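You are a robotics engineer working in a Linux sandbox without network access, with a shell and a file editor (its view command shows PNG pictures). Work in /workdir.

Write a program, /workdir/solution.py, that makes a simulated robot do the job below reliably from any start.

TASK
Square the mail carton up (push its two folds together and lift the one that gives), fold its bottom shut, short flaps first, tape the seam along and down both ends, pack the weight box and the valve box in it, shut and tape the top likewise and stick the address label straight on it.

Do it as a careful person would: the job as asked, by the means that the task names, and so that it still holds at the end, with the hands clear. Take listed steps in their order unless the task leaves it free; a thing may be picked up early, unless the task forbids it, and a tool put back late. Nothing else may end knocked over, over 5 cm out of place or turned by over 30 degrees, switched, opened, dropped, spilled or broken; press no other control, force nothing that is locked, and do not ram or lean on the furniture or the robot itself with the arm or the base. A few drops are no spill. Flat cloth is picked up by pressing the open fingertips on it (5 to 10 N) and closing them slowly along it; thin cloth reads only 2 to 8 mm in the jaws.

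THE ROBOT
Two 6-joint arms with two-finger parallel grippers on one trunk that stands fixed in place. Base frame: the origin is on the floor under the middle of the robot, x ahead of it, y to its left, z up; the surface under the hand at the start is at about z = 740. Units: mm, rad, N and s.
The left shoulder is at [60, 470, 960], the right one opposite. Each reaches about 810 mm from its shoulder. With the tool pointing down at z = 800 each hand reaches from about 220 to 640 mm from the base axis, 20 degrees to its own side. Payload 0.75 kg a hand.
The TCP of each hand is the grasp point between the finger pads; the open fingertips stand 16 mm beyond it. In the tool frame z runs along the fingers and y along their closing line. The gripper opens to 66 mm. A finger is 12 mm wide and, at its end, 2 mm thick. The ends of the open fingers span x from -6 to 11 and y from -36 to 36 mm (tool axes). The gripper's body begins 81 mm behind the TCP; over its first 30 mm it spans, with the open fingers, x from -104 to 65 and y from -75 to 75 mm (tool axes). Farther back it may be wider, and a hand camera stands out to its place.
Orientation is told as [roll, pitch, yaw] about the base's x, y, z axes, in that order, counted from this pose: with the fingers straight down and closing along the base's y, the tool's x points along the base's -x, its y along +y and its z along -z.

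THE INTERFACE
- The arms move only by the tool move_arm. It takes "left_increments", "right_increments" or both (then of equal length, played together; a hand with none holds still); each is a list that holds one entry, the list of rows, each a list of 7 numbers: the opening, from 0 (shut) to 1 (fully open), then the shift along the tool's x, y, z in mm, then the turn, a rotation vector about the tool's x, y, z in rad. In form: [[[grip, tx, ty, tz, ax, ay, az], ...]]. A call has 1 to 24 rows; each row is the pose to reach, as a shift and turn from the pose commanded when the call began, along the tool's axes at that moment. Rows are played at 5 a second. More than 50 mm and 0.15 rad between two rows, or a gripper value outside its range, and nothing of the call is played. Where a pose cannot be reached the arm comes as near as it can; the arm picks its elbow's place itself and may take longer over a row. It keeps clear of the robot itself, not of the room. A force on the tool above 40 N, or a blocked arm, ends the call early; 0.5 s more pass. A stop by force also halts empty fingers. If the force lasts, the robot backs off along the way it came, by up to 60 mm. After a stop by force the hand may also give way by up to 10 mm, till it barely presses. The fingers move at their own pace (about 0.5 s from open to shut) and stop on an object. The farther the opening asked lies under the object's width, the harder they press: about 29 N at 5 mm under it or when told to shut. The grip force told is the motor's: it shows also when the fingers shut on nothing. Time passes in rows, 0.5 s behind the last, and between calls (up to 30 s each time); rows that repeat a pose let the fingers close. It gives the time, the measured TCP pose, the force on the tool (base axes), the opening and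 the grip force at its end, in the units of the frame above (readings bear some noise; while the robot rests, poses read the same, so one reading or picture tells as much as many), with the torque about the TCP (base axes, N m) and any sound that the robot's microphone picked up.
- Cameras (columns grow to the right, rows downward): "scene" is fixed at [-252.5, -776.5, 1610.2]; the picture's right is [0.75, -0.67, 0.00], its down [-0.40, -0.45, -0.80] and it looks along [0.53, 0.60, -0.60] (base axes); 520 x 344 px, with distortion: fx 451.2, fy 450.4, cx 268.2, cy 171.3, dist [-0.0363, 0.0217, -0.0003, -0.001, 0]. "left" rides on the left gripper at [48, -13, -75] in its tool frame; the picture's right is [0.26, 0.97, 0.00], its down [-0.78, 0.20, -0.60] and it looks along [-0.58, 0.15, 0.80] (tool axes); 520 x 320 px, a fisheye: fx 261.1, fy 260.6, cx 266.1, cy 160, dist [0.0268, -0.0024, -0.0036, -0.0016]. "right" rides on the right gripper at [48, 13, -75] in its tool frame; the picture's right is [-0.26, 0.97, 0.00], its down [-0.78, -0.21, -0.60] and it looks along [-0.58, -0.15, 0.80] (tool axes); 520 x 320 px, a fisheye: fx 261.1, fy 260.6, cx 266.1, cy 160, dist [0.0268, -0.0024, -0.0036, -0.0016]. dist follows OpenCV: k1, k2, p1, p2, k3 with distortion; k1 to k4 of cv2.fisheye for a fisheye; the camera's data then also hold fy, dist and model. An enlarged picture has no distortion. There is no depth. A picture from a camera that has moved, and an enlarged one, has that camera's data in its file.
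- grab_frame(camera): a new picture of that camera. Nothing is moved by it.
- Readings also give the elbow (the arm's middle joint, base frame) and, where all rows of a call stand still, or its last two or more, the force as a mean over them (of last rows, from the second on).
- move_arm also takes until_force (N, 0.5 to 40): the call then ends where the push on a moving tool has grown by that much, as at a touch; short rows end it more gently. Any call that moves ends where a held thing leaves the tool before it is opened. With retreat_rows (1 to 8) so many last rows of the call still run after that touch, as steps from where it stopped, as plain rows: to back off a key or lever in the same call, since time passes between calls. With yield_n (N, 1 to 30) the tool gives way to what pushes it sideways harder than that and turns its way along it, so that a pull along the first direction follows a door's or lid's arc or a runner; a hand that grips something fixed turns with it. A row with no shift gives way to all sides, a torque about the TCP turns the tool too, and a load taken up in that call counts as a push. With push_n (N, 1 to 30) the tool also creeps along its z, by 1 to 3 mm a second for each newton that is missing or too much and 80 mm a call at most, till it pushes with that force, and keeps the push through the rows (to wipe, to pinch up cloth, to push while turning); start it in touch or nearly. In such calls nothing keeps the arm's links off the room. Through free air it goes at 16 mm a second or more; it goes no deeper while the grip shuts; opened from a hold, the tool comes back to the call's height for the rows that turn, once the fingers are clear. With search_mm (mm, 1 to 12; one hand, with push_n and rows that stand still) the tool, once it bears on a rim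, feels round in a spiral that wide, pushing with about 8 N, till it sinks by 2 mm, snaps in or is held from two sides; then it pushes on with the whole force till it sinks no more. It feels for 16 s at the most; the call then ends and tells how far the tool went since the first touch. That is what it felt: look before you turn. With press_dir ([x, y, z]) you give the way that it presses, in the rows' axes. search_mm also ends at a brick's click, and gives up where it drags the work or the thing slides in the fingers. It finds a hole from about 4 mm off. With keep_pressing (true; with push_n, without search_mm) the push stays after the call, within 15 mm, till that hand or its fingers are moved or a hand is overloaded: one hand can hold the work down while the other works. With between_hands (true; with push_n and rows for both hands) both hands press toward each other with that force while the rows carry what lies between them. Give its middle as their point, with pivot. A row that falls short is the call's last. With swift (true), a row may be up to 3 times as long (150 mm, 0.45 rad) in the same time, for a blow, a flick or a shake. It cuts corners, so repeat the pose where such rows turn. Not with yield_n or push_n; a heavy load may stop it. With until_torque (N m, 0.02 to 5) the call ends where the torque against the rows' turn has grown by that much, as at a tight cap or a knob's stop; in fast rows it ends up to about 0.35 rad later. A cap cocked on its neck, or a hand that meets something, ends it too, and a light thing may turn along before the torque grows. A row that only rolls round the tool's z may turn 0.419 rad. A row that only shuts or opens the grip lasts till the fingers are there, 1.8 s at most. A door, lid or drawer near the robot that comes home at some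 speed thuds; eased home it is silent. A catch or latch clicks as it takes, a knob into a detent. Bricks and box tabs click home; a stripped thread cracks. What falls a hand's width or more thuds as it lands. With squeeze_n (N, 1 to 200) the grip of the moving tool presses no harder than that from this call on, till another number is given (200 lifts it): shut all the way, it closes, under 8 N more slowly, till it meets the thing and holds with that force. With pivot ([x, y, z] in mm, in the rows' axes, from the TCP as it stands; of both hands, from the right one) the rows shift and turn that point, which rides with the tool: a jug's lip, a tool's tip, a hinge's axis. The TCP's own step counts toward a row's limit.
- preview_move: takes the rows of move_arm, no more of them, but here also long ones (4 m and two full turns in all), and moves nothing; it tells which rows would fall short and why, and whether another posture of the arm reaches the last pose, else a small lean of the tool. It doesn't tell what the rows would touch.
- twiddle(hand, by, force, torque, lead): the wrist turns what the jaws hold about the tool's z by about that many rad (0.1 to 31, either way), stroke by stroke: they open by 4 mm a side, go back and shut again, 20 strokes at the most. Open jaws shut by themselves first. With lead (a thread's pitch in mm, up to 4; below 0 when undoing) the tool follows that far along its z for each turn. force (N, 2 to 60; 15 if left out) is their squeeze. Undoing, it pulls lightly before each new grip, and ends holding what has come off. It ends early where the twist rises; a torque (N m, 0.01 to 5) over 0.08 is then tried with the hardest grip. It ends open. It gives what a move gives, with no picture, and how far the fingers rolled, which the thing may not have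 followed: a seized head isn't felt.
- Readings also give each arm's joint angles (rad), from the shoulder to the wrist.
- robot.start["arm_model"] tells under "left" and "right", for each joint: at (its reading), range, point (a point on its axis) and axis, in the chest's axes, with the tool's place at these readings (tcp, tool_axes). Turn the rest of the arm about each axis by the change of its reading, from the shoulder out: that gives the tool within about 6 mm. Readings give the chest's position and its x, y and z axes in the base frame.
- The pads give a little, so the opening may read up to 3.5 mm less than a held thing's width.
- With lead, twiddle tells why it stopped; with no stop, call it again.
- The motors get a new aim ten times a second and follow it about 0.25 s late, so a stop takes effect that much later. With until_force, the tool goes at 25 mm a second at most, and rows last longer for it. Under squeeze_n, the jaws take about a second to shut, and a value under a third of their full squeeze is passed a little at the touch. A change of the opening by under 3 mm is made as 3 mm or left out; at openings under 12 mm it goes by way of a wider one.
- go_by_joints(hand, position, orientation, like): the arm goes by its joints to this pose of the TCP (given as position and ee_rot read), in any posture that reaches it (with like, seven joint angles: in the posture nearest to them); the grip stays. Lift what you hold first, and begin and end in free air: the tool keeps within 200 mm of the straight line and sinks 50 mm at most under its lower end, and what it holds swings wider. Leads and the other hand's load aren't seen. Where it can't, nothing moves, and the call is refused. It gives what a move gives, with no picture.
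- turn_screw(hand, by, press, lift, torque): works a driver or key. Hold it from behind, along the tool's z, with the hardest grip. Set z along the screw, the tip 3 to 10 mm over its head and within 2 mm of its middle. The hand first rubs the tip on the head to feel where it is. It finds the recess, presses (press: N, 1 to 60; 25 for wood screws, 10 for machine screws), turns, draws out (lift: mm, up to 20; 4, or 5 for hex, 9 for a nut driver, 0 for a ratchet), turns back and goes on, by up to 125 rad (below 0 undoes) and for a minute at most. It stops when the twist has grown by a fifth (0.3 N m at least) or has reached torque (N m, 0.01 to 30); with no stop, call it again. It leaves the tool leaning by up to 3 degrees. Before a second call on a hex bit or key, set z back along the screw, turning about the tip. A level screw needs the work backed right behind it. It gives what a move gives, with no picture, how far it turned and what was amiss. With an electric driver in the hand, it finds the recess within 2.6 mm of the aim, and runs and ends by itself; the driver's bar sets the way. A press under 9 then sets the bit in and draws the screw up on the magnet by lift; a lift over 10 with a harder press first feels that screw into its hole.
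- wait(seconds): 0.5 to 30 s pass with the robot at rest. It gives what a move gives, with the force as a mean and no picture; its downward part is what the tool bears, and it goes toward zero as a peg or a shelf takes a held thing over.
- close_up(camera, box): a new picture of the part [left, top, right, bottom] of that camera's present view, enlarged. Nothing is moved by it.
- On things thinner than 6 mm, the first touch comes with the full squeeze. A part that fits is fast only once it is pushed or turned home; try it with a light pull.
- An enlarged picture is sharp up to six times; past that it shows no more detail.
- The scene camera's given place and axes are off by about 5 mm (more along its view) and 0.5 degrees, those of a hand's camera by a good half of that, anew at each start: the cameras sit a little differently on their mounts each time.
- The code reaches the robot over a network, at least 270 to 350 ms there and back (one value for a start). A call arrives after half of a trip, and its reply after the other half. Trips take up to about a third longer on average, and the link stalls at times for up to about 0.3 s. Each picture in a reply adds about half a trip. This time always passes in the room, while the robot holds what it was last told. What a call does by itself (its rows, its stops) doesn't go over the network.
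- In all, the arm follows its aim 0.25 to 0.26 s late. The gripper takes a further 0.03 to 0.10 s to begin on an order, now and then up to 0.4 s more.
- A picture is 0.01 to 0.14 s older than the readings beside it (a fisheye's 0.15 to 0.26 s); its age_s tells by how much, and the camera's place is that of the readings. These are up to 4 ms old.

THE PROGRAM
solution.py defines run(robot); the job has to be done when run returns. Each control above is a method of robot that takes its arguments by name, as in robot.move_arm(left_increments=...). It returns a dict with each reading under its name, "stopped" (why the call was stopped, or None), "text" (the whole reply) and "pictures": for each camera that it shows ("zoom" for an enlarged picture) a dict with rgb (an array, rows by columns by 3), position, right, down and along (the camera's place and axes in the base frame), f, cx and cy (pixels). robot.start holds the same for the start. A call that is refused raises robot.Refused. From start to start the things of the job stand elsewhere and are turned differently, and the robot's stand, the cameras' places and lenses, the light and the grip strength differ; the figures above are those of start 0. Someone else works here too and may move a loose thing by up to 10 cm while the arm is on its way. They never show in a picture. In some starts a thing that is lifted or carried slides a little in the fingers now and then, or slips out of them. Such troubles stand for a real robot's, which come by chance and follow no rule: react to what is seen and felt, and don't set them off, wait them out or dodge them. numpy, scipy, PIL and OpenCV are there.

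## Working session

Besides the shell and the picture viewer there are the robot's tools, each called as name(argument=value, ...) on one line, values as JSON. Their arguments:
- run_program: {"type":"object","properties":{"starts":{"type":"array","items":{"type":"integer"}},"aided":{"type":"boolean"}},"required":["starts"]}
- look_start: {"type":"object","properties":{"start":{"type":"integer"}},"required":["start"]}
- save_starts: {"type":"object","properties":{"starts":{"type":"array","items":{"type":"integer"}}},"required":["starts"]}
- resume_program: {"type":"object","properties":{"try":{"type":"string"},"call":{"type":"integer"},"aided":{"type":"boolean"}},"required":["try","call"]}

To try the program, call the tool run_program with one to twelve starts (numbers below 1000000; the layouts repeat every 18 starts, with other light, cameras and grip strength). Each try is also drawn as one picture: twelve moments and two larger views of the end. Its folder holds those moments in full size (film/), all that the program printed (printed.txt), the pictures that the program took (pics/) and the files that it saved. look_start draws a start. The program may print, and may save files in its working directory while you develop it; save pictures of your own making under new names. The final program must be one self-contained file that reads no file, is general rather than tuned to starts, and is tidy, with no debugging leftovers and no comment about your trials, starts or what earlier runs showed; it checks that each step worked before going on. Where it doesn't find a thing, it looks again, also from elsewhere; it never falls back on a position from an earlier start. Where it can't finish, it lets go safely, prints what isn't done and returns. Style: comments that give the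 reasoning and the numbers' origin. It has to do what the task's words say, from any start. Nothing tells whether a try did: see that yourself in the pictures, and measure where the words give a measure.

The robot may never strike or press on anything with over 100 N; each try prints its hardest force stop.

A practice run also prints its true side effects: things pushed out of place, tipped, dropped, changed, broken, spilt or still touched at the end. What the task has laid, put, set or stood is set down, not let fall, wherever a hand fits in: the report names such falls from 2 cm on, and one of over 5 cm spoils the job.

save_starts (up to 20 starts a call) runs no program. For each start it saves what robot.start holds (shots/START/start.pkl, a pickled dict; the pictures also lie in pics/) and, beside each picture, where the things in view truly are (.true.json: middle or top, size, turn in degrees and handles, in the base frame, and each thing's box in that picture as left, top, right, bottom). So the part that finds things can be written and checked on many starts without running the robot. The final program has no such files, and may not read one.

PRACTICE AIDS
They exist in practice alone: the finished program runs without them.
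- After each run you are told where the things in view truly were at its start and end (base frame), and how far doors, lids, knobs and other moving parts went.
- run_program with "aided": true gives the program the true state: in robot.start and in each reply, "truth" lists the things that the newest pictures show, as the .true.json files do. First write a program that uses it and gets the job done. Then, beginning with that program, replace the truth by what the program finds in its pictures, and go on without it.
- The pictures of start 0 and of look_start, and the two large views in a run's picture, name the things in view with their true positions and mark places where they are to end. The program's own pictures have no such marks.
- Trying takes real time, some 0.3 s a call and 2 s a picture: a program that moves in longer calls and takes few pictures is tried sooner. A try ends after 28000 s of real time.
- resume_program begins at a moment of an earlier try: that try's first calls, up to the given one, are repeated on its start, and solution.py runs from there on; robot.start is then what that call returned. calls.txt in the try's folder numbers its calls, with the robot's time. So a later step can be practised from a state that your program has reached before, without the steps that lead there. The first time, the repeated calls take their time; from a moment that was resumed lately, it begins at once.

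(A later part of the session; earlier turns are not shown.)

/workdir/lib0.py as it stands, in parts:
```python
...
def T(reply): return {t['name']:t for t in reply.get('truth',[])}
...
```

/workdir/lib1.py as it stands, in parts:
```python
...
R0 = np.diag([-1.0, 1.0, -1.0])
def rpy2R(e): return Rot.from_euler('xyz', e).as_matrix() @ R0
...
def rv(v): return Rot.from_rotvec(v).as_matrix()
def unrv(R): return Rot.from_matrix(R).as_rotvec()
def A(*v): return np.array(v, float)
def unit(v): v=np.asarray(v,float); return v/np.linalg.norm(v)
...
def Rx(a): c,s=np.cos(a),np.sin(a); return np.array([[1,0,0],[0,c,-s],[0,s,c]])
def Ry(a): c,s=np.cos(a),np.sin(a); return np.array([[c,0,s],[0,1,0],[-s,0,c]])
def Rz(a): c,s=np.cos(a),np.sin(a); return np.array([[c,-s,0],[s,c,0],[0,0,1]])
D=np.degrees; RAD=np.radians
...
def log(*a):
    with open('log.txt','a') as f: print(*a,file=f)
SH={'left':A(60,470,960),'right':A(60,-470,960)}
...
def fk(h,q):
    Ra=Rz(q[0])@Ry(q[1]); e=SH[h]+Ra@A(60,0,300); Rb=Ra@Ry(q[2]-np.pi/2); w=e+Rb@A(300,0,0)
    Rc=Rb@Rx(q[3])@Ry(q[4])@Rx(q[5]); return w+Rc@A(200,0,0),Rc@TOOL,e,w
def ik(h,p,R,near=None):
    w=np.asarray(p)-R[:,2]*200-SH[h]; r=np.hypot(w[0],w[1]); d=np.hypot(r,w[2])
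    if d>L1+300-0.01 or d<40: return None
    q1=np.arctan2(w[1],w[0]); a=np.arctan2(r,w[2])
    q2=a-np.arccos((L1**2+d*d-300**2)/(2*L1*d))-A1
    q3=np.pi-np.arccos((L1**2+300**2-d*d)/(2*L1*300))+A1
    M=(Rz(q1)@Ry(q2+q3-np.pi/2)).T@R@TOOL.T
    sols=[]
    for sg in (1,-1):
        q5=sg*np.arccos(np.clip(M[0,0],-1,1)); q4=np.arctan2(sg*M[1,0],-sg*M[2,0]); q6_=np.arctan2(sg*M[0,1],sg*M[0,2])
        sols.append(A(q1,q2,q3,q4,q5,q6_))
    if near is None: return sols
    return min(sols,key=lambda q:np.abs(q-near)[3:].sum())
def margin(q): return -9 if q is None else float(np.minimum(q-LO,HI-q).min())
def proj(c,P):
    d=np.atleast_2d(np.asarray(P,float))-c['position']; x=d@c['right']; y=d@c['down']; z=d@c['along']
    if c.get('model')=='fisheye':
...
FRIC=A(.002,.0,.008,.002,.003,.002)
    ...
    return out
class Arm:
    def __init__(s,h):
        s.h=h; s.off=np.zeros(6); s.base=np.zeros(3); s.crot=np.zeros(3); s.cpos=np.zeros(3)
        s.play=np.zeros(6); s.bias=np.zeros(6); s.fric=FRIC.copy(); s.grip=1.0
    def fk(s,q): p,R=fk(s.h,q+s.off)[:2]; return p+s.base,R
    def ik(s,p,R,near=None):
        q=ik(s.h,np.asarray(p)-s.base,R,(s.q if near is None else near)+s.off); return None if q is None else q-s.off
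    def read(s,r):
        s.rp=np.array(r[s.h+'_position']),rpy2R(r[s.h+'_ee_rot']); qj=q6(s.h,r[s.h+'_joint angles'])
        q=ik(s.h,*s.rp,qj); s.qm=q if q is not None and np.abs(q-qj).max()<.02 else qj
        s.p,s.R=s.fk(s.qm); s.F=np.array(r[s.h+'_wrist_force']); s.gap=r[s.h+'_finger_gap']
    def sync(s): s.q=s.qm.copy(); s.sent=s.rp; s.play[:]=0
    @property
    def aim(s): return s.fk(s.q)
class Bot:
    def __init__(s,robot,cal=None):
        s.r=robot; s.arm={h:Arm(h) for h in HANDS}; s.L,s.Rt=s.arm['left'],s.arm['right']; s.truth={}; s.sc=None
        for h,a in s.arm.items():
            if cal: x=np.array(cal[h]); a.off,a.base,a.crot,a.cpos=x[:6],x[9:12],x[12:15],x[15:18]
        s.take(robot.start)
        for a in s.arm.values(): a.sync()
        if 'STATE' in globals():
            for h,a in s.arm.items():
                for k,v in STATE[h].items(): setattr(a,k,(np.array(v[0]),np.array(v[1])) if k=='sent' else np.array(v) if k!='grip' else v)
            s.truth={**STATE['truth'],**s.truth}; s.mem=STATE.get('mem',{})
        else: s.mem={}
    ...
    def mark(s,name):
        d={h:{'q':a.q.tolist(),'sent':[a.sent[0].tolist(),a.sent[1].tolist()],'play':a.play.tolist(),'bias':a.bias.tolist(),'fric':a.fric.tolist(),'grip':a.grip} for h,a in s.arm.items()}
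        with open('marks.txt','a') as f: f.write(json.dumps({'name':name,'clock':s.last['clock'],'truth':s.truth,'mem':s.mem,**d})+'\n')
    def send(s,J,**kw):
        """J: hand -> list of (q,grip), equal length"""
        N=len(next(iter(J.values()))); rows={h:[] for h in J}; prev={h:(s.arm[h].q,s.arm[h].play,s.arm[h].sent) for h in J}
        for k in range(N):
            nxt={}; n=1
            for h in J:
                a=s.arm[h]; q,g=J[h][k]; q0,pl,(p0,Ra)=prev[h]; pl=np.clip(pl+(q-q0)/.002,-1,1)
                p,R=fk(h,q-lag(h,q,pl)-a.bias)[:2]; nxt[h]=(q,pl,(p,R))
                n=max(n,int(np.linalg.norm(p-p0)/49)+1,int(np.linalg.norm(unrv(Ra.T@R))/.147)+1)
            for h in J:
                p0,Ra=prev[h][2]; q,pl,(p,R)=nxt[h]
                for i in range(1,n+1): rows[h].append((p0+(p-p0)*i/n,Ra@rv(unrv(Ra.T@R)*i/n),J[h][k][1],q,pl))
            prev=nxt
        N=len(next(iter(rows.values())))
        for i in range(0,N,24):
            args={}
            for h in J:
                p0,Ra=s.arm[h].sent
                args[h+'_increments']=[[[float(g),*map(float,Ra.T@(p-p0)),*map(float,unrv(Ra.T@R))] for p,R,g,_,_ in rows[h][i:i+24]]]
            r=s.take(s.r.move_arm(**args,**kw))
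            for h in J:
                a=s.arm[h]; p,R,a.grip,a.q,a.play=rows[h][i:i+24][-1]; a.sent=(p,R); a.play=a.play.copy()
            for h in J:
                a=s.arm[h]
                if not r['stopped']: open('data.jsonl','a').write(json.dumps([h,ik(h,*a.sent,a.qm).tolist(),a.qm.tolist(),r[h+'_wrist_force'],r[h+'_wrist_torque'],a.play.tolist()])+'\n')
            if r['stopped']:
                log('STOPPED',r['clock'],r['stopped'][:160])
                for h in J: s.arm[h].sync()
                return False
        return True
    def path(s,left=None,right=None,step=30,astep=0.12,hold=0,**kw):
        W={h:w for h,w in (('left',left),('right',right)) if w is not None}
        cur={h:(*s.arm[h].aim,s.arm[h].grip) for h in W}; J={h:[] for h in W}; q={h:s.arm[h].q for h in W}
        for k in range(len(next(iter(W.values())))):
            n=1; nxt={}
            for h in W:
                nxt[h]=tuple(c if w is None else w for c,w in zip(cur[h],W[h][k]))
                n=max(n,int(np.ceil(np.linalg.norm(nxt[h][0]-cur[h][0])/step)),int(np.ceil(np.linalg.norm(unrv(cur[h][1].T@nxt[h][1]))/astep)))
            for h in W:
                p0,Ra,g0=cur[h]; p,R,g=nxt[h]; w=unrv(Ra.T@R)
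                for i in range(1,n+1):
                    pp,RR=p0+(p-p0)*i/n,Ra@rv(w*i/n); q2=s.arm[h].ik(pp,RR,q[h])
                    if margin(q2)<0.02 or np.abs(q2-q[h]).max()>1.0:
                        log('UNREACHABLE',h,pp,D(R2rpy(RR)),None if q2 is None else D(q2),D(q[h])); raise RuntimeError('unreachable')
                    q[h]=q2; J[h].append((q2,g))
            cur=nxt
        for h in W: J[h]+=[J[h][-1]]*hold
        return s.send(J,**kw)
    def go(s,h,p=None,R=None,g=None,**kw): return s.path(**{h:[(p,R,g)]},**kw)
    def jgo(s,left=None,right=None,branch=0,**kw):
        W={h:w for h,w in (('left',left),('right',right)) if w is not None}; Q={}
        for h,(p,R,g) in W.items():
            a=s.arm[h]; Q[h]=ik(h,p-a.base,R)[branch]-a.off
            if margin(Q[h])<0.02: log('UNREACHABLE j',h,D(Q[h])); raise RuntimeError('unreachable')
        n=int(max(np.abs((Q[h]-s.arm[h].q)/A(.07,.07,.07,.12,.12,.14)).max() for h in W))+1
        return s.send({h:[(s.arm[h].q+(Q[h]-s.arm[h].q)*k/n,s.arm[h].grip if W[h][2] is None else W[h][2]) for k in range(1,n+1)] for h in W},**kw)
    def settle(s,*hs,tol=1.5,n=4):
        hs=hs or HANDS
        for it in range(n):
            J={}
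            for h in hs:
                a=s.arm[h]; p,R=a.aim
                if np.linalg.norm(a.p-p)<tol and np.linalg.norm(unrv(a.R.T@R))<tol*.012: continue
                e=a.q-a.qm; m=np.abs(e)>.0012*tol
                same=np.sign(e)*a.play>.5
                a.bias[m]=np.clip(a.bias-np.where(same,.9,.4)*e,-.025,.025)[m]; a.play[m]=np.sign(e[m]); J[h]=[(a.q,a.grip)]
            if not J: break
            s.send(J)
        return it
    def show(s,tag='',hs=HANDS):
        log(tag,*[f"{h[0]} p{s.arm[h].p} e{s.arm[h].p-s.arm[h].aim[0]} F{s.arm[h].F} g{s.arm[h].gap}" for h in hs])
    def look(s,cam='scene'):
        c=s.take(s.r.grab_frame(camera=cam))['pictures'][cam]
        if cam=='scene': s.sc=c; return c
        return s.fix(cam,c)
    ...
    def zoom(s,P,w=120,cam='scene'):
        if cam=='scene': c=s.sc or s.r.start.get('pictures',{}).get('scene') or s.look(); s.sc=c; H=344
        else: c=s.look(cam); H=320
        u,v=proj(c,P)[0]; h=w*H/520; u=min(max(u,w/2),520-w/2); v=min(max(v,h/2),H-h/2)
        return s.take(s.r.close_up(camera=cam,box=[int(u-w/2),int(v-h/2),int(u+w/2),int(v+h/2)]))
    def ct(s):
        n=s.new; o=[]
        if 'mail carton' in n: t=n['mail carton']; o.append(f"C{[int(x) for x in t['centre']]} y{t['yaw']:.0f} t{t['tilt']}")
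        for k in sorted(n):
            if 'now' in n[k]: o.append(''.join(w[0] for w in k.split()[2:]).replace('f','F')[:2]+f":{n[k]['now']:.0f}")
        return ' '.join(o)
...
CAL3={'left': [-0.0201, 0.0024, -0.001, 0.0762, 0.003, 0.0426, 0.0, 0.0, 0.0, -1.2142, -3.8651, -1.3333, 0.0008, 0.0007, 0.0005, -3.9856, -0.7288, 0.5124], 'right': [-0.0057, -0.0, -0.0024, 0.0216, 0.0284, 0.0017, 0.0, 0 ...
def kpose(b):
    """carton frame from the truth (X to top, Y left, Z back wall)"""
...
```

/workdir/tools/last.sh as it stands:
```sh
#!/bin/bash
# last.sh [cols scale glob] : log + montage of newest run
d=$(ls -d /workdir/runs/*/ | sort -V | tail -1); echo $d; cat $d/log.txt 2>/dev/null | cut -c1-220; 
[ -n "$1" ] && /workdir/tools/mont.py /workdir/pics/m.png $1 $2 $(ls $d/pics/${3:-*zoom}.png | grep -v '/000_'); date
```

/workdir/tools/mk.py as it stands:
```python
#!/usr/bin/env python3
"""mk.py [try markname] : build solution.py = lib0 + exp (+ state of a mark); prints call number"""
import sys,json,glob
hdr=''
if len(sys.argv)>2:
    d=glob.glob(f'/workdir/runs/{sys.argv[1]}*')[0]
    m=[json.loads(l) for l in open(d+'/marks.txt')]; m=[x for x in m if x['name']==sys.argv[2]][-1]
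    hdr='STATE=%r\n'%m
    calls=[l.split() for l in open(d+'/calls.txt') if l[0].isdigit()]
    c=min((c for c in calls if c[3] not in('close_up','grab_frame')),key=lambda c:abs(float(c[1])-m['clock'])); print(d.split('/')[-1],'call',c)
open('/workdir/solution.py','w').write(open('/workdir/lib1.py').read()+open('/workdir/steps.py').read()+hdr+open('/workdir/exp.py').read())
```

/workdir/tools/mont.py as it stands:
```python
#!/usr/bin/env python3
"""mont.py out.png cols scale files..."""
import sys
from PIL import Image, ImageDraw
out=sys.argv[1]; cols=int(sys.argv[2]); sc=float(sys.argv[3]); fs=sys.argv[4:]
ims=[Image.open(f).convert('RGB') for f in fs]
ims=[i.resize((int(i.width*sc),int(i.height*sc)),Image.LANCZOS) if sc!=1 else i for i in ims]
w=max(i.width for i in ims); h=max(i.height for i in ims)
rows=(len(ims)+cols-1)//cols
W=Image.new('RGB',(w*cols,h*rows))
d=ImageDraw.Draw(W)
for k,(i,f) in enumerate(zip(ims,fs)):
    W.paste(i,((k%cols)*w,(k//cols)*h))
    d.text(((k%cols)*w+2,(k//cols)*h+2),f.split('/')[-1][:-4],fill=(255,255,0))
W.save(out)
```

```bash
cd /workdir
python3 - <<'E'
s=open('lib1.py').read()
a=s.index("FRIC=A("); b=s.index("class Arm:")
s=s[:a]+'''KP=A(140,225,225,100,135,30)
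def axes(h,q):
    Ra=Rz(q[0]); Rb=Ra@Ry(q[1]+q[2]-np.pi/2); Rc=Rb@Rx(q[3]); p,R,e,w=fk(h,q)
    return p,R,e,w,np.array([[0,0,1],Ra[:,1],Ra[:,1],Rb[:,0],Rc[:,1],R[:,2]]),np.array([SH[h],SH[h],e,w,w,w])
def give(h,q,f):
    p,R,e,w,ax,at=axes(h,q); return np.einsum('ij,ij->i',ax,np.cross(p+16*R[:,2]-at,f))/1e3/KP
def lag(h,q,play):
    p,R,e,w,ax,at=axes(h,q); up=A(0,0,9.81e-3); c=w+90*R[:,2]-15*R[:,0]
    g2=ax[1]@np.cross(.8*(c-at[1])+.6*(w-at[1])+.9*(e-at[1]),up); g3=ax[2]@np.cross(.8*(c-e)+.6*(w-e),up)
    return -(play*A(3.4,8+1.4*abs(g2),8,4.3,4,4.8)+A(0,2.45*g2,1.15*g3,0,0,0))/1e3
'''+s[b:]
s=s.replace("s.fric=FRIC.copy(); s.grip=1.0","s.f=np.zeros(3); s.grip=1.0")
s=s.replace("def sync(s): s.q=s.qm.copy(); s.sent=s.rp; s.play[:]=0","def sync(s): s.q=s.qm.copy(); s.sent=s.rp; s.play[:]=0; s.f=np.zeros(3)")
s=s.replace("        for a in s.arm.values(): a.sync()\n","        for a in s.arm.values(): a.sync(); a.sent=(a.rp[0]+A(0,0,5.5),R0)\n")
s=s.replace("'fric':a.fric.tolist()","'f':a.f.tolist()")
a=s.index("    def send("); b=s.index("        N=len(next(iter(rows.values())))")
s=s[:a]+'''    def send(s,J,**kw):
        """J: hand -> list of (q,grip,f), equal length"""
        N=len(next(iter(J.values()))); rows={h:[] for h in J}; prev={h:(s.arm[h].q+give(h,s.arm[h].q,s.arm[h].f),s.arm[h].play,s.arm[h].sent) for h in J}
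        for k in range(N):
            nxt={}; n=1
            for h in J:
                a=s.arm[h]; q,g,f=J[h][k]; q=q+give(h,q,f); q0,pl,(p0,Ra)=prev[h]; pl=np.clip(pl+(q-q0)/.002,-1,1)
                p,R=fk(h,q-lag(h,q,pl)-a.bias)[:2]; nxt[h]=(q,pl,(p,R))
                n=max(n,int(np.linalg.norm(p-p0)/49)+1,int(np.linalg.norm(unrv(Ra.T@R))/.147)+1)
            for h in J:
                p0,Ra=prev[h][2]; q,pl,(p,R)=nxt[h]
                for i in range(1,n+1): rows[h].append((p0+(p-p0)*i/n,Ra@rv(unrv(Ra.T@R)*i/n),J[h][k][1],J[h][k][0],pl,J[h][k][2]))
            prev=nxt
'''+s[b:]
s=s.replace("for p,R,g,_,_ in rows","for p,R,g,*_ in rows").replace("p,R,a.grip,a.q,a.play=rows","p,R,a.grip,a.q,a.play,a.f=rows")
s=s.replace("cur={h:(*s.arm[h].aim,s.arm[h].grip) for h in W}","cur={h:(*s.arm[h].aim,s.arm[h].grip,s.arm[h].f) for h in W}")
s=s.replace("zip(cur[h],W[h][k]))","zip(cur[h],(*W[h][k],np.zeros(3))))")
s=s.replace("/astep)))","/astep)),int(np.ceil(np.linalg.norm(nxt[h][3]-cur[h][3])/4)))")
s=s.replace("p0,Ra,g0=cur[h]; p,R,g=nxt[h]","p0,Ra,g0,f0=cur[h]; p,R,g,f=nxt[h]").replace("J[h].append((q2,g))","J[h].append((q2,g,f0+(f-f0)*i/n))")
s=s.replace("def go(s,h,p=None,R=None,g=None,**kw): return s.path(**{h:[(p,R,g)]},**kw)","def go(s,h,p=None,R=None,g=None,f=A(0,0,0),**kw): return s.path(**{h:[(p,R,g,f)]},**kw)")
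s=s.replace("if W[h][2] is None else W[h][2]) for k","if W[h][2] is None else W[h][2],np.zeros(3)) for k")
s=s.replace("J[h]=[(a.q,a.grip)]","J[h]=[(a.q,a.grip,a.f)]")
s=s.replace("    def path(s,","    def path(s,").replace("for k,v in STATE[h].items(): setattr","for k,v in STATE[h].items(): setattr")
open('lib1.py','w').write(s)
E
grep -n "fric" lib1.py; sed -n '/^def run/,$p' runs/021_start3/solution.py; sed -n '/^def run/,$p' runs/022_start3/solution.py; sed -n '/^def run/,$p' runs/024_start3/solution.py; sed -n '/^def run/,$p' runs/020_start3/solution.py
```

```text
def run(robot):
    b=Bot(robot,CAL3); c=b.truth['mail carton']; Rc=Rz(RAD(c['yaw']+90)); C=A(*c['centre'][:2],740)
    def tip(side,Y,Z,lean=.3,g=0.6):
        R=Rc@tipR(side,lean); return (C+Rc@A(0,Y,Z)-R@A(-6,0,16),R,g)
    def at(h): a=b.arm[h]; return Rc.T@(a.p+a.R@A(-6,0,16)-C)
    def st(tag): log(tag,at('left'),b.L.F,at('right'),b.Rt.F,'d%.1f'%np.linalg.norm(at('left')-at('right')),b.ct()[:27],[t['now'] for k,t in b.new.items() if k.endswith('left wall')])
    for zr in (7,9,11,13,12):
        y=(Rc.T@(A(*b.truth['mail carton']['centre'])-C))[1]
        b.path(left=[tip(1,y+125,2)],right=[tip(-1,y-292,zr)],step=6); b.settle('right',tol=1); log('-- zr %d'%zr)
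        for o in (6,20):
            b.path(left=[tip(1,y+120-o,2)],right=[tip(-1,y-290+o,zr)],step=4)
        st(' o%d'%o)
        for dz in (10,25):
            b.path(right=[tip(-1,y-290+o+dz*.1,zr+dz)],step=4); st(' dz%d'%dz)
        if zr==12: break
        b.path(left=[tip(1,y+115,2)],right=[tip(-1,y-284,zr+3)],step=5)
        b.path(left=[tip(1,y+125,5)],right=[tip(-1,y-296,zr+3)],step=5)
    b.zoom(C+A(0,-290,30),200,'right'); b.zoom(C+A(0,120,0),200,'left')
    b.mark('open')
def run(robot):
    b=Bot(robot,CAL3); Rc=np.eye(3); C=A(397,-109,740)
    def tip(side,Y,Z,lean=.3,g=0.6):
        R=Rc@tipR(side,lean); return (C+Rc@A(0,Y,Z)-R@A(-6,0,16),R,g)
    def at(h): a=b.arm[h]; return Rc.T@(a.p+a.R@A(-6,0,16)-C)
    def st(tag): log(tag,at('left'),b.L.F,at('right'),b.Rt.F,b.ct())
    def pose(al,alL=None):
        a=RAD(al); k=np.clip(((alL or al)-20)/65,0,1); yl=116-130*k; ll=.3+.55*k; o=np.interp(al,(10,25,35),(14,6,1))
        return [tip(1,yl-o,12*np.sin(ll)-.5,ll)],[tip(-1,yl-236-166.5*np.cos(a)+o,6.5+166.5*np.sin(a),.3-.25*min(al,90)/90)]
    for al in (15,20,25,30,40,50,60,70,80,90):
        l,r=pose(al); b.path(left=l,right=r,step=8); st(al)
        if al in (40,70,90): b.look()
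    b.mark('sq')
    b.zoom(C+A(0,-100,80),200)
    for al in (80,70,60,50,40):
        l,r=pose(al,90); b.path(right=r,step=8); st(al)
    b.zoom(C+A(0,-100,80),200)
def run(robot):
    b=Bot(robot,CAL3); Rc=np.eye(3); C=A(397,-109,740)
    def tip(side,Y,Z,lean=.3,g=0.6):
        R=Rc@tipR(side,lean); return (C+Rc@A(0,Y,Z)-R@A(-6,0,16),R,g)
    def at(h): a=b.arm[h]; return Rc.T@(a.p+a.R@A(-6,0,16)-C)
    def st(tag): log(tag,at('right'),b.Rt.F,b.ct()[:24],[t['now'] for k,t in b.new.items() if k.endswith('left wall')])
    def arc(al,press): a=RAD(al); return tip(-1,-250-(166.5-press)*np.cos(a),6.5+(166.5-press)*np.sin(a),.05)
    b.look()
    b.path(right=[arc(90,5)],step=3); st('press')
    b.path(left=[tip(1,40,40,.85),tip(1,250,250,.3)],step=20); st('left off')
    b.mark('held')
    for al in (110,125,140,152):
        b.path(right=[arc(al-7,5),arc(al,5)],step=10); st(al)
    b.zoom(C+A(0,-100,80),200); b.mark('over')
    for al in range(140,69,-10):
        b.path(right=[arc(al,0)],step=10); st(al)
    b.go('right',b.Rt.aim[0]+A(0,-30,60))
    for k in range(3): b.take(robot.wait(seconds=10)); st('wait')
    b.zoom(C+A(0,-100,80),200); b.mark('free')
def run(robot):
    b=Bot(robot,CAL3); c=b.truth['mail carton']; Rc=Rz(RAD(c['yaw']+90)); C=A(*c['centre'][:2],740)
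    def tip(side,Y,Z,lean=.3,g=0.6):
        R=Rc@tipR(side,lean); return (C+Rc@A(0,Y,Z)-R@A(-6,0,16),R,g)
    def at(h): a=b.arm[h]; return Rc.T@(a.p+a.R@A(-6,0,16)-C)
    def st(tag): log(tag,at('left'),b.L.F,at('right'),b.Rt.F,'d%.1f'%np.linalg.norm(at('left')-at('right')),b.ct()[:24],[t['now'] for k,t in b.new.items() if k.endswith('left wall')])
    b.path(left=[tip(1,130,150)],right=[tip(-1,-300,150)])
    b.path(left=[tip(1,130,15)],right=[tip(-1,-300,15)],step=20); st('low')
    b.settle(); st('settled')
    b.mark('ready')
    for zr in (5,7,9,11,13):
        y=(Rc.T@(A(*b.truth['mail carton']['centre'])-C))[1]
        b.path(left=[tip(1,y+130,1)],right=[tip(-1,y-298,zr)],step=6); b.settle('right',tol=1); st('-- zr %d'%zr)
        for o in (0,6,12):
            b.path(left=[tip(1,y+120-o,1)],right=[tip(-1,y-290+o,zr)],step=4); st(' o%d'%o)
        for dz in (10,25):
            b.path(right=[tip(-1,y-290+o+dz*.1,zr+dz)],step=4); st(' dz%d'%dz)
        b.path(left=[tip(1,y+122,1)],right=[tip(-1,y-291,zr+3)],step=5)
        b.path(left=[tip(1,y+130,5)],right=[tip(-1,y-302,zr+3)],step=5); st(' rel')
```

```bash
cd /workdir && cat > steps.py <<'E'
TIP=A(0,0,16); SIDE={'left':1,'right':-1}; UP=A(0,0,1)
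def cat(*L): return {h:sum((l[h] for l in L),[]) for h in L[0]}
class Stop(Exception): pass
def need(ok):
    if not ok: raise Stop()
def dry(b): return type(b.r).__name__=='Rob'
def st(b,tag):
    K,RK=kpose(b); y=RK[:,1]; log(tag,b.last['clock'],'K',K,'yaw %.1f'%D(np.arctan2(-y[0],y[1])),'X',RK[:,0].round(2).tolist(),b.ct().split(' t',1)[-1][2:])
def stand(b):
    if dry(b): return A(*b.mem['K'][:3]),Rz(b.mem['K'][3])
    b.look(); K,RK=kpose(b); y=RK[:,1]; return K,Rz(np.arctan2(-y[0],y[1]))
def sideon(s,lean): return Rx(-s*lean)@rpy2R([0,0,-s*np.pi/2])
def square(b,shift=110):
    c=b.truth['mail carton']; S=Rz(RAD(c['yaw']+90)); C=A(*c['centre'][:2],740); CO=A(-6,0,16)
    def tip(s,Y,Z,lean=.3,f=(0,0)):
        R=S@sideon(s,lean); return (C+S@A(0,Y,Z)-R@CO,R,.6,S@A(0,*f))
    def at(h): a=b.arm[h]; return S.T@(a.p+a.R@CO-C)
    def sq(tag): log(tag,at('left'),at('right'),'d%.1f'%np.linalg.norm(at('left')-at('right')),b.Rt.F,b.ct()[:24],[t['now'] for k,t in b.new.items() if k.endswith('left wall')])
    need(b.path(left=[tip(1,130,150)],right=[tip(-1,-300,150)]))
    need(b.path(left=[tip(1,130,15)],right=[tip(-1,-300,18)],step=20)); b.settle()
    need(b.path(left=[tip(1,126,2)],right=[tip(-1,-295,9)],step=5)); b.settle('right',tol=1); sq('low')
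    def pose(al):
        a=RAD(al); k=np.clip((al-20)/65,0,1); yl=116-shift*k; ll=.3+.55*k; F=np.interp(al,(8,25,35),(20,8,3)); v=A(236+166.5*np.cos(a),-166.5*np.sin(a)); u=unit(v)*F
        return {'left':[tip(1,yl,max(2,12*np.sin(ll)-.5),ll,(-u[0],0))],'right':[tip(-1,yl-v[0],6.5-v[1],.3-.25*al/90,u)]}
    need(b.path(**pose(1),step=3)); sq('squeeze')
    for al in (8,16,25,35): need(b.path(**pose(al),step=5)); sq(al)
    need(b.path(**cat(*[pose(al) for al in range(40,91,10)]),step=10)); sq(90)
    Y=116-shift-236
    def arc(al,press): a=RAD(al); return tip(-1,Y-166.5*np.cos(a),6.5+166.5*np.sin(a),.05,press*A(np.cos(a),-np.sin(a)))
    need(b.path(right=[arc(90,7)],step=3))
    need(b.path(left=[tip(1,170-shift,40,.85),tip(1,250,250,.3)],step=20)); sq('left off')
    need(b.path(right=[arc(al,7) for al in range(97,140,7)],step=10,hold=10)); sq('over')
    need(b.path(right=[arc(al,2) for al in range(130,69,-10)],step=10))
    need(b.go('right',b.Rt.aim[0]+S@A(0,-60,60))); sq('free')
    b.mem['K']=[*(C+S@A(0,Y+120,88.5)).tolist(),unrv(S)[2]]
def hands(K,RK,d,u=A(0,0,1),at=A(0,0,20),g=.9,F=0):
    o={}
    for h,s in SIDE.items():
        z=A(0,-s,0); x=-u; R=RK@np.column_stack([x,np.cross(z,x),z])
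        o[h]=[(K+RK@(at+A(0,s*(123.5+d),0))-R@TIP,R,g,RK@z*F)]
    return o
def standup(b,P,yaw):
    K,RK=stand(b); K2=A(*P,876); R2=Rz(yaw)@Ry(np.pi/2); b.mem['K']=[*K2.tolist(),yaw]
    w=hands(K+A(0,0,120),RK,20); need(b.jgo(**{h:w[h][0][:3] for h in w}))
    need(b.path(**hands(K,RK,12),step=20)); b.settle()
    need(b.path(**cat(hands(K,RK,0),hands(K,RK,0,F=8)),step=5))
    need(b.path(**hands(K+A(0,0,30),RK,0,F=8),step=10))
    need(b.path(**cat(*[hands(K+(K2-K)*t+A(0,0,30+25*np.sin(np.pi*t)),Rz(unrv(RK)[2]*(1-t)+yaw*t)@Ry(np.pi/2*t),0,F=8) for t in np.linspace(0,1,17)[1:]]))); b.look(); st(b,'turned'); b.show()
    need(b.path(**hands(K2,R2,0,F=8),step=8))
    need(b.path(**hands(K2,R2,25),step=8)); st(b,'released')
def short(K,S,s,phi,r,lean,x=0,g=.6,off=0,up=0,F=0,down=0):
    phi=RAD(phi); R=S@sideon(s,lean); t=3.5+off
    return (K+S@A(x,s*(120-r*np.sin(phi)+t*np.cos(phi)),47+r*np.cos(phi)+t*np.sin(phi)+up)-R@TIP,R,g,S@A(0,-s*F*np.cos(phi),-F*np.sin(phi)-down))
def long(K,S,s,phi,r,Y,off=0,up=0,dx=0,lean=.8,F=0):
    phi=RAD(phi); t=3.5+off; f=S@A(s*F*np.cos(phi),0,-F*np.sin(phi))
    u=85-r*np.sin(phi)+t*np.cos(phi); z=51+r*np.cos(phi)+t*np.sin(phi)+up+6
    if s>0: R=S@sideon(1,lean); return (K+S@A(-u-35+dx,Y,z)-R@TIP,R,1,f)
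    R=S@Rx(.4)@rpy2R([0,0,0]); return (K+S@A(u+6*np.cos(phi),Y,z-5)-R@TIP,R,0,f)
def shut(b):
    K,S=stand(b); sf=lambda *a,**k:short(K,S,*a,**k); lf=lambda *a,**k:long(K,S,*a,**k)
    need(b.jgo(left=sf(1,0,55,1.2,-30,0,25)[:3],right=sf(-1,0,55,.9,off=25)[:3])); b.settle()
    need(b.path(left=[sf(1,p,r,1.2,-30,0,up=10*np.sin(RAD(p)),F=F) for p,r,F in ((0,55,2),(20,55,3),(45,55,4),(70,55,4),(90,50,5),(100,48,5))],
                right=[sf(-1,p,50,l,F=F) for p,l,F in ((0,.9,2),(20,.85,3),(45,.75,4),(70,.65,4),(90,.55,4),(110,.45,4))],step=8)); st(b,'short'); b.show()
    need(b.path(left=[sf(1,105,45,1.25,-30,0,up=8,F=5,down=8)])); st(b,'pressed'); b.show(); b.zoom(K+S@A(0,100,50),120)
    need(b.path(right=[sf(-1,p,55,l,F=4) for p,l in ((125,.38),(140,.28),(157,.22))],step=6,hold=12)); st(b,'over'); b.show()
    need(b.path(right=[sf(-1,135,50,.3),sf(-1,100,50,.35),sf(-1,80,50,.4),sf(-1,80,50,.4,g=0,up=100)])); st(b,'right free')
    K,S=stand(b)
    need(b.jgo(right=lf(-1,0,65,-10,20,50)[:3])); need(b.path(right=[lf(-1,0,65,-10,15)])); b.settle('right')
    need(b.path(right=[lf(-1,p,62,-10-p*.7,F=4) for p in range(0,91,15)]+[lf(-1,90,55,-90,F=14)],step=7)); st(b,'back'); b.show(); b.zoom(K+A(0,0,50),200)
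    K,S=stand(b)
    need(b.path(left=[sf(1,60,40,1.1,-30,0,up=10),sf(1,0,65,.9,-30,0,off=45),sf(1,0,65,.9,-140,1,off=45),lf(1,0,62,30,25)])); b.settle('left'); st(b,'ready')
    need(b.path(left=[lf(1,p,62,30,F=4) for p in range(0,91,15)],step=7)); st(b,'front')
    K,S=stand(b)
    need(b.path(left=[lf(1,90,62,30,F=4),lf(1,90,62,30,dx=58,F=4),lf(1,90,62,30,dx=58,F=14)],step=8)); st(b,'straddle'); b.show()
    need(b.path(right=[lf(-1,90,62,-110,up=80)])); st(b,'right off'); b.show(); b.zoom(K+A(0,0,50),200)
E
cat > exp.py <<'E'
def run(robot):
    b=Bot(robot,CAL3); square(b); b.mark('sq'); standup(b,(375,-160),RAD(22)); b.mark('up'); shut(b); b.mark('shut')
E
tools/mk.py && tools/dry.py
```

```text
short 86.6 K [ 390.  -183.5  714.6] yaw -0.0 X [1.0, 0.0, 0.0] bb:0 bt:0 bw:178 Fb:0 Ft:0 lb:0 lt:0 lw:2
 l p[311.  -85.7 909.6] e[ -3.6   4.8 -24.2] F[0 0 0] g20 r p[ 399.5 -234.8  910.5] e[ -5.   -1.7 -13.1] F[0 0 0] g20
UNREACHABLE left [313.9 -88.8 930.8] [ -0.  -70.2 -68. ] [ -63.    28.2  102.4 -174.2   21.   169.4] [ -63.    27.8  101.2 -172.8   18.   167.9]
UNREACHABLE left [313.9 -88.8 930.8] [ -0.  -70.2 -68. ] [ -63.    28.2  102.4 -174.2   21.   169.4] [ -63.    27.8  101.2 -172.8   18.   167.9]
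  File "/workdir/solution.py", line 288, in shut
    need(b.path(left=[sf(1,105,45,1.25,-30,0,up=8,F=5,down=8)])); st(b,'pressed'); b.show(); b.zoom(K+S@A(0,100,50),120)
         ~~~~~~^^^^^^^^^^^^^^^^^^^^^^^^^^^^^^^^^^^^^^^^^^^^^^^^
  File "/workdir/solution.py", line 162, in path
    log('UNREACHABLE',h,pp,D(R2rpy(RR)),None if q2 is None else D(q2),D(q[h])); raise RuntimeError('unreachable')
                                                                                ^^^^^^^^^^^^^^^^^^^^^^^^^^^^^^^^^
RuntimeError: unreachable
```

```bash
cd /workdir && python3 - <<'E'
s=open('lib1.py').read()
s=s.replace("""    if near is None: return sols
""","""    if near is None: return sols
    if M[0,0]>np.cos(.06):
        N=Rx(-near[3])@M; q5=np.arctan2(-N[2,0],N[0,0]); N=Ry(-q5)@N
        return A(q1,q2,q3,near[3],q5,np.arctan2(N[2,1],N[1,1]))
""")
s=s.replace("branch=0,**kw","branch=None,**kw").replace("Q[h]=ik(h,p-a.base,R)[branch]-a.off","sols=ik(h,p-a.base,R)\n            if sols is None: log('UNREACHABLE j',h,p); raise RuntimeError('unreachable')\n            Q[h]=(min(sols,key=lambda q:abs(q[3])+.3*abs(q[5])+9*(margin(q-a.off)<.1)) if branch is None else sols[branch])-a.off")
open('lib1.py','w').write(s)
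s=open('steps.py').read()
s=s.replace("def square(","""def radial(b,h,P,lean):
    d=P-SH[h]-b.arm[h].base; return Rz(np.arctan2(d[1],d[0]))@Ry(-lean)@R0
def square(""")
s=s.replace("""def short(K,S,s,phi,r,lean,x=0,g=.6,off=0,up=0,F=0,down=0):
    phi=RAD(phi); R=S@sideon(s,lean); t=3.5+off
    return (K+S@A(x,s*(120-r*np.sin(phi)+t*np.cos(phi)),47+r*np.cos(phi)+t*np.sin(phi)+up)-R@TIP,R,g,""","""def short(b,K,S,s,phi,r,lean,x=0,g=.6,off=0,up=0,F=0,down=0):
    phi=RAD(phi); t=3.5+off; P=K+S@A(x,s*(120-r*np.sin(phi)+t*np.cos(phi)),47+r*np.cos(phi)+t*np.sin(phi)+up)
    R=radial(b,'left',P,lean) if s>0 else S@sideon(s,lean)
    return (P-R@TIP,R,g,""")
s=s.replace("def long(K,","def long(b,K,").replace("if s>0: R=S@sideon(1,lean); return (K+S@A(-u-35+dx,Y,z)-R@TIP,R,1,f)","if s>0: P=K+S@A(-u-35+dx,Y,z); R=radial(b,'left',P,lean); return (P-R@TIP,R,1,f)")
s=s.replace("short(K,S,*a","short(b,K,S,*a").replace("long(K,S,*a","long(b,K,S,*a")
open('steps.py','w').write(s)
E
tools/mk.py && tools/dry.py
```

```text
dry ok: 63 calls 128 s
```

run_program(starts=[3], aided=true)

```text
start 3: the program crashed; ended at 50 s after 20 calls; force stops 0; side effects: mo gun is still touched; picture: runs/036_start3/film.png
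truly, at the start (base frame, mm): mail carton middle [390.0, -115.0, 742.0], turned -90.0 degrees; weight box middle [420.0, 183.0, 758.0], turned -107.0 degrees; mail carton inside top [345.0, -115.0, 828.0], turned -90.0 degrees; valve box middle [277.0, 147.0, 760.0], turned 64.0 degrees; address label middle [515.0, 130.0, 815.0], turned -90.0 degrees; mail carton left bottom flap middle [300.0, -80.0, 749.0], turned to 0.0 degrees (shut 90.0, open 0.0); label feeder middle [541.0, 130.0, 777.0], turned -90.0 degrees; mail carton front bottom flap middle [296.0, -115.0, 742.0], turned to 0.0 degrees (shut 90.0, open 0.0); mail carton left wall middle [390.0, -80.0, 749.0], turned to 2.0 degrees (shut 90.0, open 0.0); mail carton back bottom flap middle [296.0, -285.0, 752.0], turned to 0.0 degrees (shut 90.0, open 0.0); mail carton left top flap middle [480.0, -80.0, 749.0], turned to 0.0 degrees (shut 90.0, open 0.0); mail carton back wall middle [390.0, -285.0, 752.0], turned to 178.0 degrees (shut 90.0, open 0.0); mail carton front top flap middle [484.0, -115.0, 742.0], turned to 0.0 degrees (shut 90.0, open 0.0); mail carton back top flap middle [484.0, -285.0, 752.0], turned to 0.0 degrees (shut 90.0, open 0.0)
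truly, at the end (base frame, mm): mail carton middle [402.0, -183.0, 742.0], turned -88.0 degrees; weight box middle [420.0, 183.0, 758.0], turned -107.0 degrees; mail carton inside top [357.0, -184.0, 828.0], turned -88.0 degrees; valve box middle [277.0, 147.0, 760.0], turned 64.0 degrees; address label middle [515.0, 130.0, 815.0], turned -90.0 degrees; mail carton back wall middle [407.0, -352.0, 752.0], turned to 178.0 degrees (shut 90.0, open 0.0); mail carton left wall middle [401.0, -148.0, 749.0], turned to 2.0 degrees (shut 90.0, open 0.0); mail carton left bottom flap middle [311.0, -150.0, 749.0], turned to 0.0 degrees (shut 90.0, open 0.0); mail carton back bottom flap middle [313.0, -355.0, 752.0], turned to 0.0 degrees (shut 90.0, open 0.0); mail carton back top flap middle [500.0, -350.0, 752.0], turned to 0.0 degrees (shut 90.0, open 0.0); mail carton left top flap middle [491.0, -145.0, 749.0], turned to 0.0 degrees (shut 90.0, open 0.0); red tape gun middle [362.0, -555.0, 772.0], turned 7.0 degrees; mail carton front bottom flap middle [308.0, -185.0, 742.0], turned to 0.0 degrees (shut 90.0, open 0.0); mail carton front top flap middle [495.0, -180.0, 742.0], turned to 0.0 degrees (shut 90.0, open 0.0); label feeder middle [541.0, 130.0, 777.0], turned -90.0 degrees; leaflet middle [779.0, -200.0, 873.0], turned -90.0 degrees
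truly, parts that move: mail carton left bottom flap turns from 90 (shut) to 0 (open) degrees: 0 at the start, 0 to 0 on the way, 0 at the end; mail carton front bottom flap turns from 90 (shut) to 0 (open) degrees: 0 at the start, 0 to 0 on the way, 0 at the end; mail carton left wall turns from 90 (shut) to 0 (open) degrees: 2 at the start, 2 to 2 on the way, 2 at the end; mail carton back bottom flap turns from 90 (shut) to 0 (open) degrees: 0 at the start, 0 to 0 on the way, 0 at the end; mail carton left top flap turns from 90 (shut) to 0 (open) degrees: 0 at the start, 0 to 0 on the way, 0 at the end; mail carton back wall turns from 90 (shut) to 0 (open) degrees: 178 at the start, 178 to 178 on the way, 178 at the end; mail carton front top flap turns from 90 (shut) to 0 (open) degrees: 0 at the start, 0 to 0 on the way, 0 at the end; mail carton back top flap turns from 90 (shut) to 0 (open) degrees: 0 at the start, 0 to 0 on the way, 0 at the end
solution.py:276: UserWarning: Gimbal lock detected. Setting third angle to zero since it is not possible to uniquely determine all angles.
  need(b.path(**hands(K,RK,12),step=20)); b.settle()
Traceback (most recent call last):
  File "solution.py", line 309, in run
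    b=Bot(robot,CAL3); square(b); b.mark('sq'); standup(b,(375,-160),RAD(22)); b.mark('up'); shut(b); b.mark('shut')
                                                ~~~~~~~^^^^^^^^^^^^^^^^^^^^^^
  File "solution.py", line 276, in standup
    need(b.path(**hands(K,RK,12),step=20)); b.settle()
         ~~~~~~^^^^^^^^^^^^^^^^^^^^^^^^^^
  File "solution.py", line 165, in path
    log('UNREACHABLE',h,pp,D(R2rpy(RR)),None if q2 is None else D(q2),D(q[h])); raise RuntimeError('unreachable')
                                                                                ^^^^^^^^^^^^^^^^^^^^^^^^^^^^^^^^^
RuntimeError: unreachable
```

```bash
cd /workdir && tools/last.sh 2 1
```

```text
/workdir/runs/036_start3/
low [  0.1 126.1   3.8] [  -0.2 -295.5    8.5] d421.6 [-7.   0.9  2.1] C[390, -115, 742] y-90 t [2.0]
squeeze [-15.8  88.5  20.1] [  -5.4 -268.     9.8] d356.9 [-4.2 -1.3 -1.7] C[389, -96, 742] y-89 t0 [2.0]
8 [-15.8  87.2  19.1] [  -3.7 -267.5   30.7] d355.1 [-2.4 -1.5 -6. ] C[389, -96, 742] y-89 t0 [2.0]
16 [-13.2  96.6  12.4] [  -2.1 -268.1   52.9] d367.1 [-0.9 -0.6 -5.9] C[389, -96, 742] y-89 t0 [2.0]
25 [-8.5 96.1 12.6] [  -0.8 -272.7   77.8] d374.6 [-0.8 -1.1 -5.3] C[390, -96, 742] y-89 t0 [2.0]
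35 [-0.9 86.5 13.6] [   0.1 -279.3  102.6] d376.5 [-2.2  0.4 -6.4] C[396, -106, 742] y-90 t [2.0]
90 [ 0.4  1.4 19.9] [  -0.1 -228.1  172.3] d275.5 [-7.5 -2.5 -2. ] C[402, -183, 742] y-88 t [2.0]
left off [ -1.2 249.9 248. ] [  -1.9 -233.7  167.6] d490.2 [1.1 1.9 3.5] C[402, -183, 742] y-88 t [2.0]
over [ -1.2 250.4 248.1] [   2.1 -112.2  109.7] d388.1 [-3.3 -3.2  0.9] C[402, -183, 742] y-88 t [2.0]
free [ -1.2 250.4 248.2] [   1.9 -349.6  222.7] d600.5 [-0.1 -0.4 -5.3] C[402, -183, 742] y-88 t [2.0]
UNREACHABLE left [399.2 -97.4 768.9] [-88.3 -90.    0. ] [-46.2  70.7  69.6  44.  -61.4 -30.9] [-46.1  67.8  72.2  44.3 -61.2 -31.3]
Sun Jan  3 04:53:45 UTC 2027ls: cannot access '/workdir/runs/036_start3//pics/*zoom.png': No such file or directory
Traceback (most recent call last):
  File "/workdir/tools/mont.py", line 8, in <module>
    w=max(i.width for i in ims); h=max(i.height for i in ims)
ValueError: max() iterable argument is empty
```

View /workdir/pics/m.png

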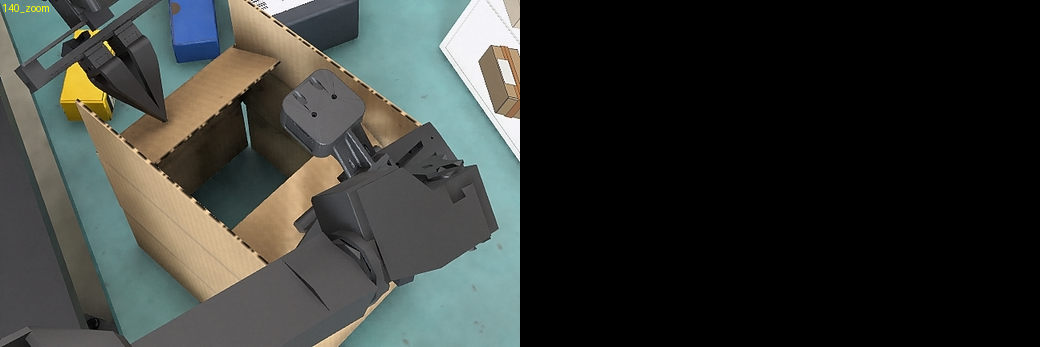

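```bash
cd /workdir
python3 - <<'E'
s=open('steps.py').read()
a=s.index("    def pose(al):"); b=s.index("    for al in (8,16,25,35)")
s=s[:a]+'''    def pose(al):
        a=RAD(al); k=np.clip((al-20)/65,0,1); yl=116-shift*k; ll=.3+.55*k; o=np.interp(al,(8,12,25,35),(16,14,6,1)); v=A(236+166.5*np.cos(a),-166.5*np.sin(a))
        return {'left':[tip(1,yl-o,max(2,12*np.sin(ll)-.5),ll)],'right':[tip(-1,yl-v[0]+o,max(9,6.5-v[1]),.3-.25*al/90)]}
    need(b.path(**pose(0),step=4)); sq('squeeze')
'''+s[b:]
s=s.replace("sq(90)\n","sq(90); need(dry(b) or np.linalg.norm(at('left')-at('right'))>280)\n")
open('steps.py','w').write(s)
E
sed -i 's#^\[ -n#rm -f /workdir/pics/m.png; [ -n#' tools/last.sh; tools/mk.py && tools/dry.py
```

```text
dry ok: 63 calls 128 s
```

run_program(starts=[3], aided=true)

```text
start 3: the program crashed; ended at 57 s after 22 calls; force stops 0; side effects: mo gun is still touched; picture: runs/037_start3/film.png
truly, at the start (base frame, mm): mail carton middle [390.0, -115.0, 742.0], turned -90.0 degrees; weight box middle [420.0, 183.0, 758.0], turned -107.0 degrees; mail carton inside top [345.0, -115.0, 828.0], turned -90.0 degrees; valve box middle [277.0, 147.0, 760.0], turned 64.0 degrees; address label middle [515.0, 130.0, 815.0], turned -90.0 degrees; mail carton left bottom flap middle [300.0, -80.0, 749.0], turned to 0.0 degrees (shut 90.0, open 0.0); label feeder middle [541.0, 130.0, 777.0], turned -90.0 degrees; mail carton front bottom flap middle [296.0, -115.0, 742.0], turned to 0.0 degrees (shut 90.0, open 0.0); mail carton left wall middle [390.0, -80.0, 749.0], turned to 2.0 degrees (shut 90.0, open 0.0); mail carton back bottom flap middle [296.0, -285.0, 752.0], turned to 0.0 degrees (shut 90.0, open 0.0); mail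 carton left top flap middle [480.0, -80.0, 749.0], turned to 0.0 degrees (shut 90.0, open 0.0); mail carton back wall middle [390.0, -285.0, 752.0], turned to 178.0 degrees (shut 90.0, open 0.0); mail carton front top flap middle [484.0, -115.0, 742.0], turned to 0.0 degrees (shut 90.0, open 0.0); mail carton back top flap middle [484.0, -285.0, 752.0], turned to 0.0 degrees (shut 90.0, open 0.0)
truly, at the end (base frame, mm): mail carton middle [391.0, -149.0, 742.0], turned -90.0 degrees; weight box middle [421.0, 182.0, 758.0], turned -106.0 degrees; mail carton inside top [346.0, -149.0, 828.0], turned -90.0 degrees; valve box middle [277.0, 147.0, 760.0], turned 64.0 degrees; address label middle [515.0, 130.0, 815.0], turned -90.0 degrees; mail carton right wall middle [391.0, -353.0, 759.0], turned to 11.6 degrees (shut 90.0, open 0.0); mail carton left wall middle [391.0, -112.0, 763.0], turned to 11.6 degrees (shut 90.0, open 0.0); mail carton back wall middle [391.0, -316.0, 780.0], turned to 168.4 degrees (shut 90.0, open 0.0); mail carton right top flap middle [481.0, -353.0, 759.0], turned to 0.0 degrees (shut 90.0, open 0.0); mail carton left top flap middle [481.0, -112.0, 763.0], turned to 0.1 degrees (shut 90.0, open 0.0); mail carton back top flap middle [485.0, -316.0, 780.0], turned to 0.0 degrees (shut 90.0, open 0.0); mail carton left bottom flap middle [301.0, -112.0, 763.0], turned to 0.1 degrees (shut 90.0, open 0.0); mail carton right bottom flap middle [301.0, -353.0, 759.0], turned to 0.0 degrees (shut 90.0, open 0.0); mail carton back bottom flap middle [297.0, -316.0, 780.0], turned to 0.0 degrees (shut 90.0, open 0.0); mail carton front top flap middle [485.0, -149.0, 742.0], turned to 0.6 degrees (shut 90.0, open 0.0); mail carton front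 bottom flap middle [297.0, -149.0, 742.0], turned to 0.0 degrees (shut 90.0, open 0.0)
truly, parts that move: mail carton left bottom flap turns from 90 (shut) to 0 (open) degrees: 0 at the start, 0 to 0.1 on the way, 0.1 at the end; mail carton front bottom flap turns from 90 (shut) to 0 (open) degrees: 0 at the start, 0 to 0.1 on the way, 0 at the end; mail carton left wall turns from 90 (shut) to 0 (open) degrees: 2 at the start, 2 to 91.8 on the way, 11.6 at the end; mail carton back bottom flap turns from 90 (shut) to 0 (open) degrees: 0 at the start, 0 to 0 on the way, 0 at the end; mail carton left top flap turns from 90 (shut) to 0 (open) degrees: 0 at the start, 0 to 0.1 on the way, 0.1 at the end; mail carton back wall turns from 90 (shut) to 0 (open) degrees: 178 at the start, 88.2 to 178 on the way, 168.4 at the end; mail carton front top flap turns from 90 (shut) to 0 (open) degrees: 0 at the start, 0 to 0.6 on the way, 0.6 at the end; mail carton back top flap turns from 90 (shut) to 0 (open) degrees: 0 at the start, 0 to 0 on the way, 0 at the end
Traceback (most recent call last):
  File "solution.py", line 309, in run
    b=Bot(robot,CAL3); square(b); b.mark('sq'); standup(b,(375,-160),RAD(22)); b.mark('up'); shut(b); b.mark('shut')
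                                                ~~~~~~~^^^^^^^^^^^^^^^^^^^^^^
  File "solution.py", line 276, in standup
    need(b.path(**hands(K,RK,12),step=20)); b.settle()
    ~~~~^^^^^^^^^^^^^^^^^^^^^^^^^^^^^^^^^^
  File "solution.py", line 234, in need
    if not ok: raise Stop()
               ^^^^^^^^^^^^
<run_path>.Stop
```

```bash
cd /workdir && tools/last.sh 2 1
```

```text
/workdir/runs/037_start3/
low [ -1.  125.2   3.8] [  -0.1 -294.     9.1] d419.2 [-6.3 -0.1  4. ] C[390, -115, 742] y-90 t [2.0]
squeeze [  6.3 115.    3.1] [   6.3 -287.1    7.6] d402.1 [ -3.6 -20.4   3.3] C[395, -116, 742] y-91 t [2.4]
8 [  6.7 114.8   3.2] [   6.8 -285.    30.6] d400.8 [  2.6 -18.4  -5.4] C[396, -117, 742] y-91 t [10.2]
16 [  6.7 115.    3.9] [   4.9 -280.5   52.7] d398.5 [  1.2 -11.9  -3.9] C[395, -117, 742] y-91 t [17.9]
25 [  6.9 110.7   4.7] [   2.5 -279.8   77.4] d397.3 [-0.9 -7.6 -4.6] C[395, -122, 747] y-91 t [21.1]
35 [ 5.  96.3  6.9] [   3.  -286.8  103.9] d395.2 [ 2.3 -4.  -4.1] C[394, -136, 754] y-91 t [24.3]
90 [ 4.8  8.3 11.4] [   1.1 -230.1  173.3] d288.2 [-7.4 -3.9 -2. ] C[393, -226, 747] y-91 t [91.6]
left off [ -1.5 249.9 248.2] [  -3.2 -233.2  167.2] d489.9 [2.3 1.8 4. ] C[393, -153, 742] y-91 t [27.1]
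over [ -1.4 250.4 248.5] [   0.2 -112.7  109.1] d389.0 [-6.6 -5.3  1.5] C[393, -153, 742] y-91 t [27.1]
free [ -1.4 250.4 248.5] [   2.  -349.1  222.5] d600.1 [ 0.   0.8 -4.6] C[393, -153, 742] y-91 t [27.1]
STOPPED 57.0 stopped in row 7 (right hand): the arm was blocked (hand on something outside); the commanded pose is now the measured one
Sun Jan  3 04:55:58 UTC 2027ls: cannot access '/workdir/runs/037_start3//pics/*zoom.png': No such file or directory
Traceback (most recent call last):
  File "/workdir/tools/mont.py", line 8, in <module>
    w=max(i.width for i in ims); h=max(i.height for i in ims)
ValueError: max() iterable argument is empty
```

View /workdir/pics/m.png

```text
The path /workdir/pics/m.png does not exist. Please provide a valid path.
```

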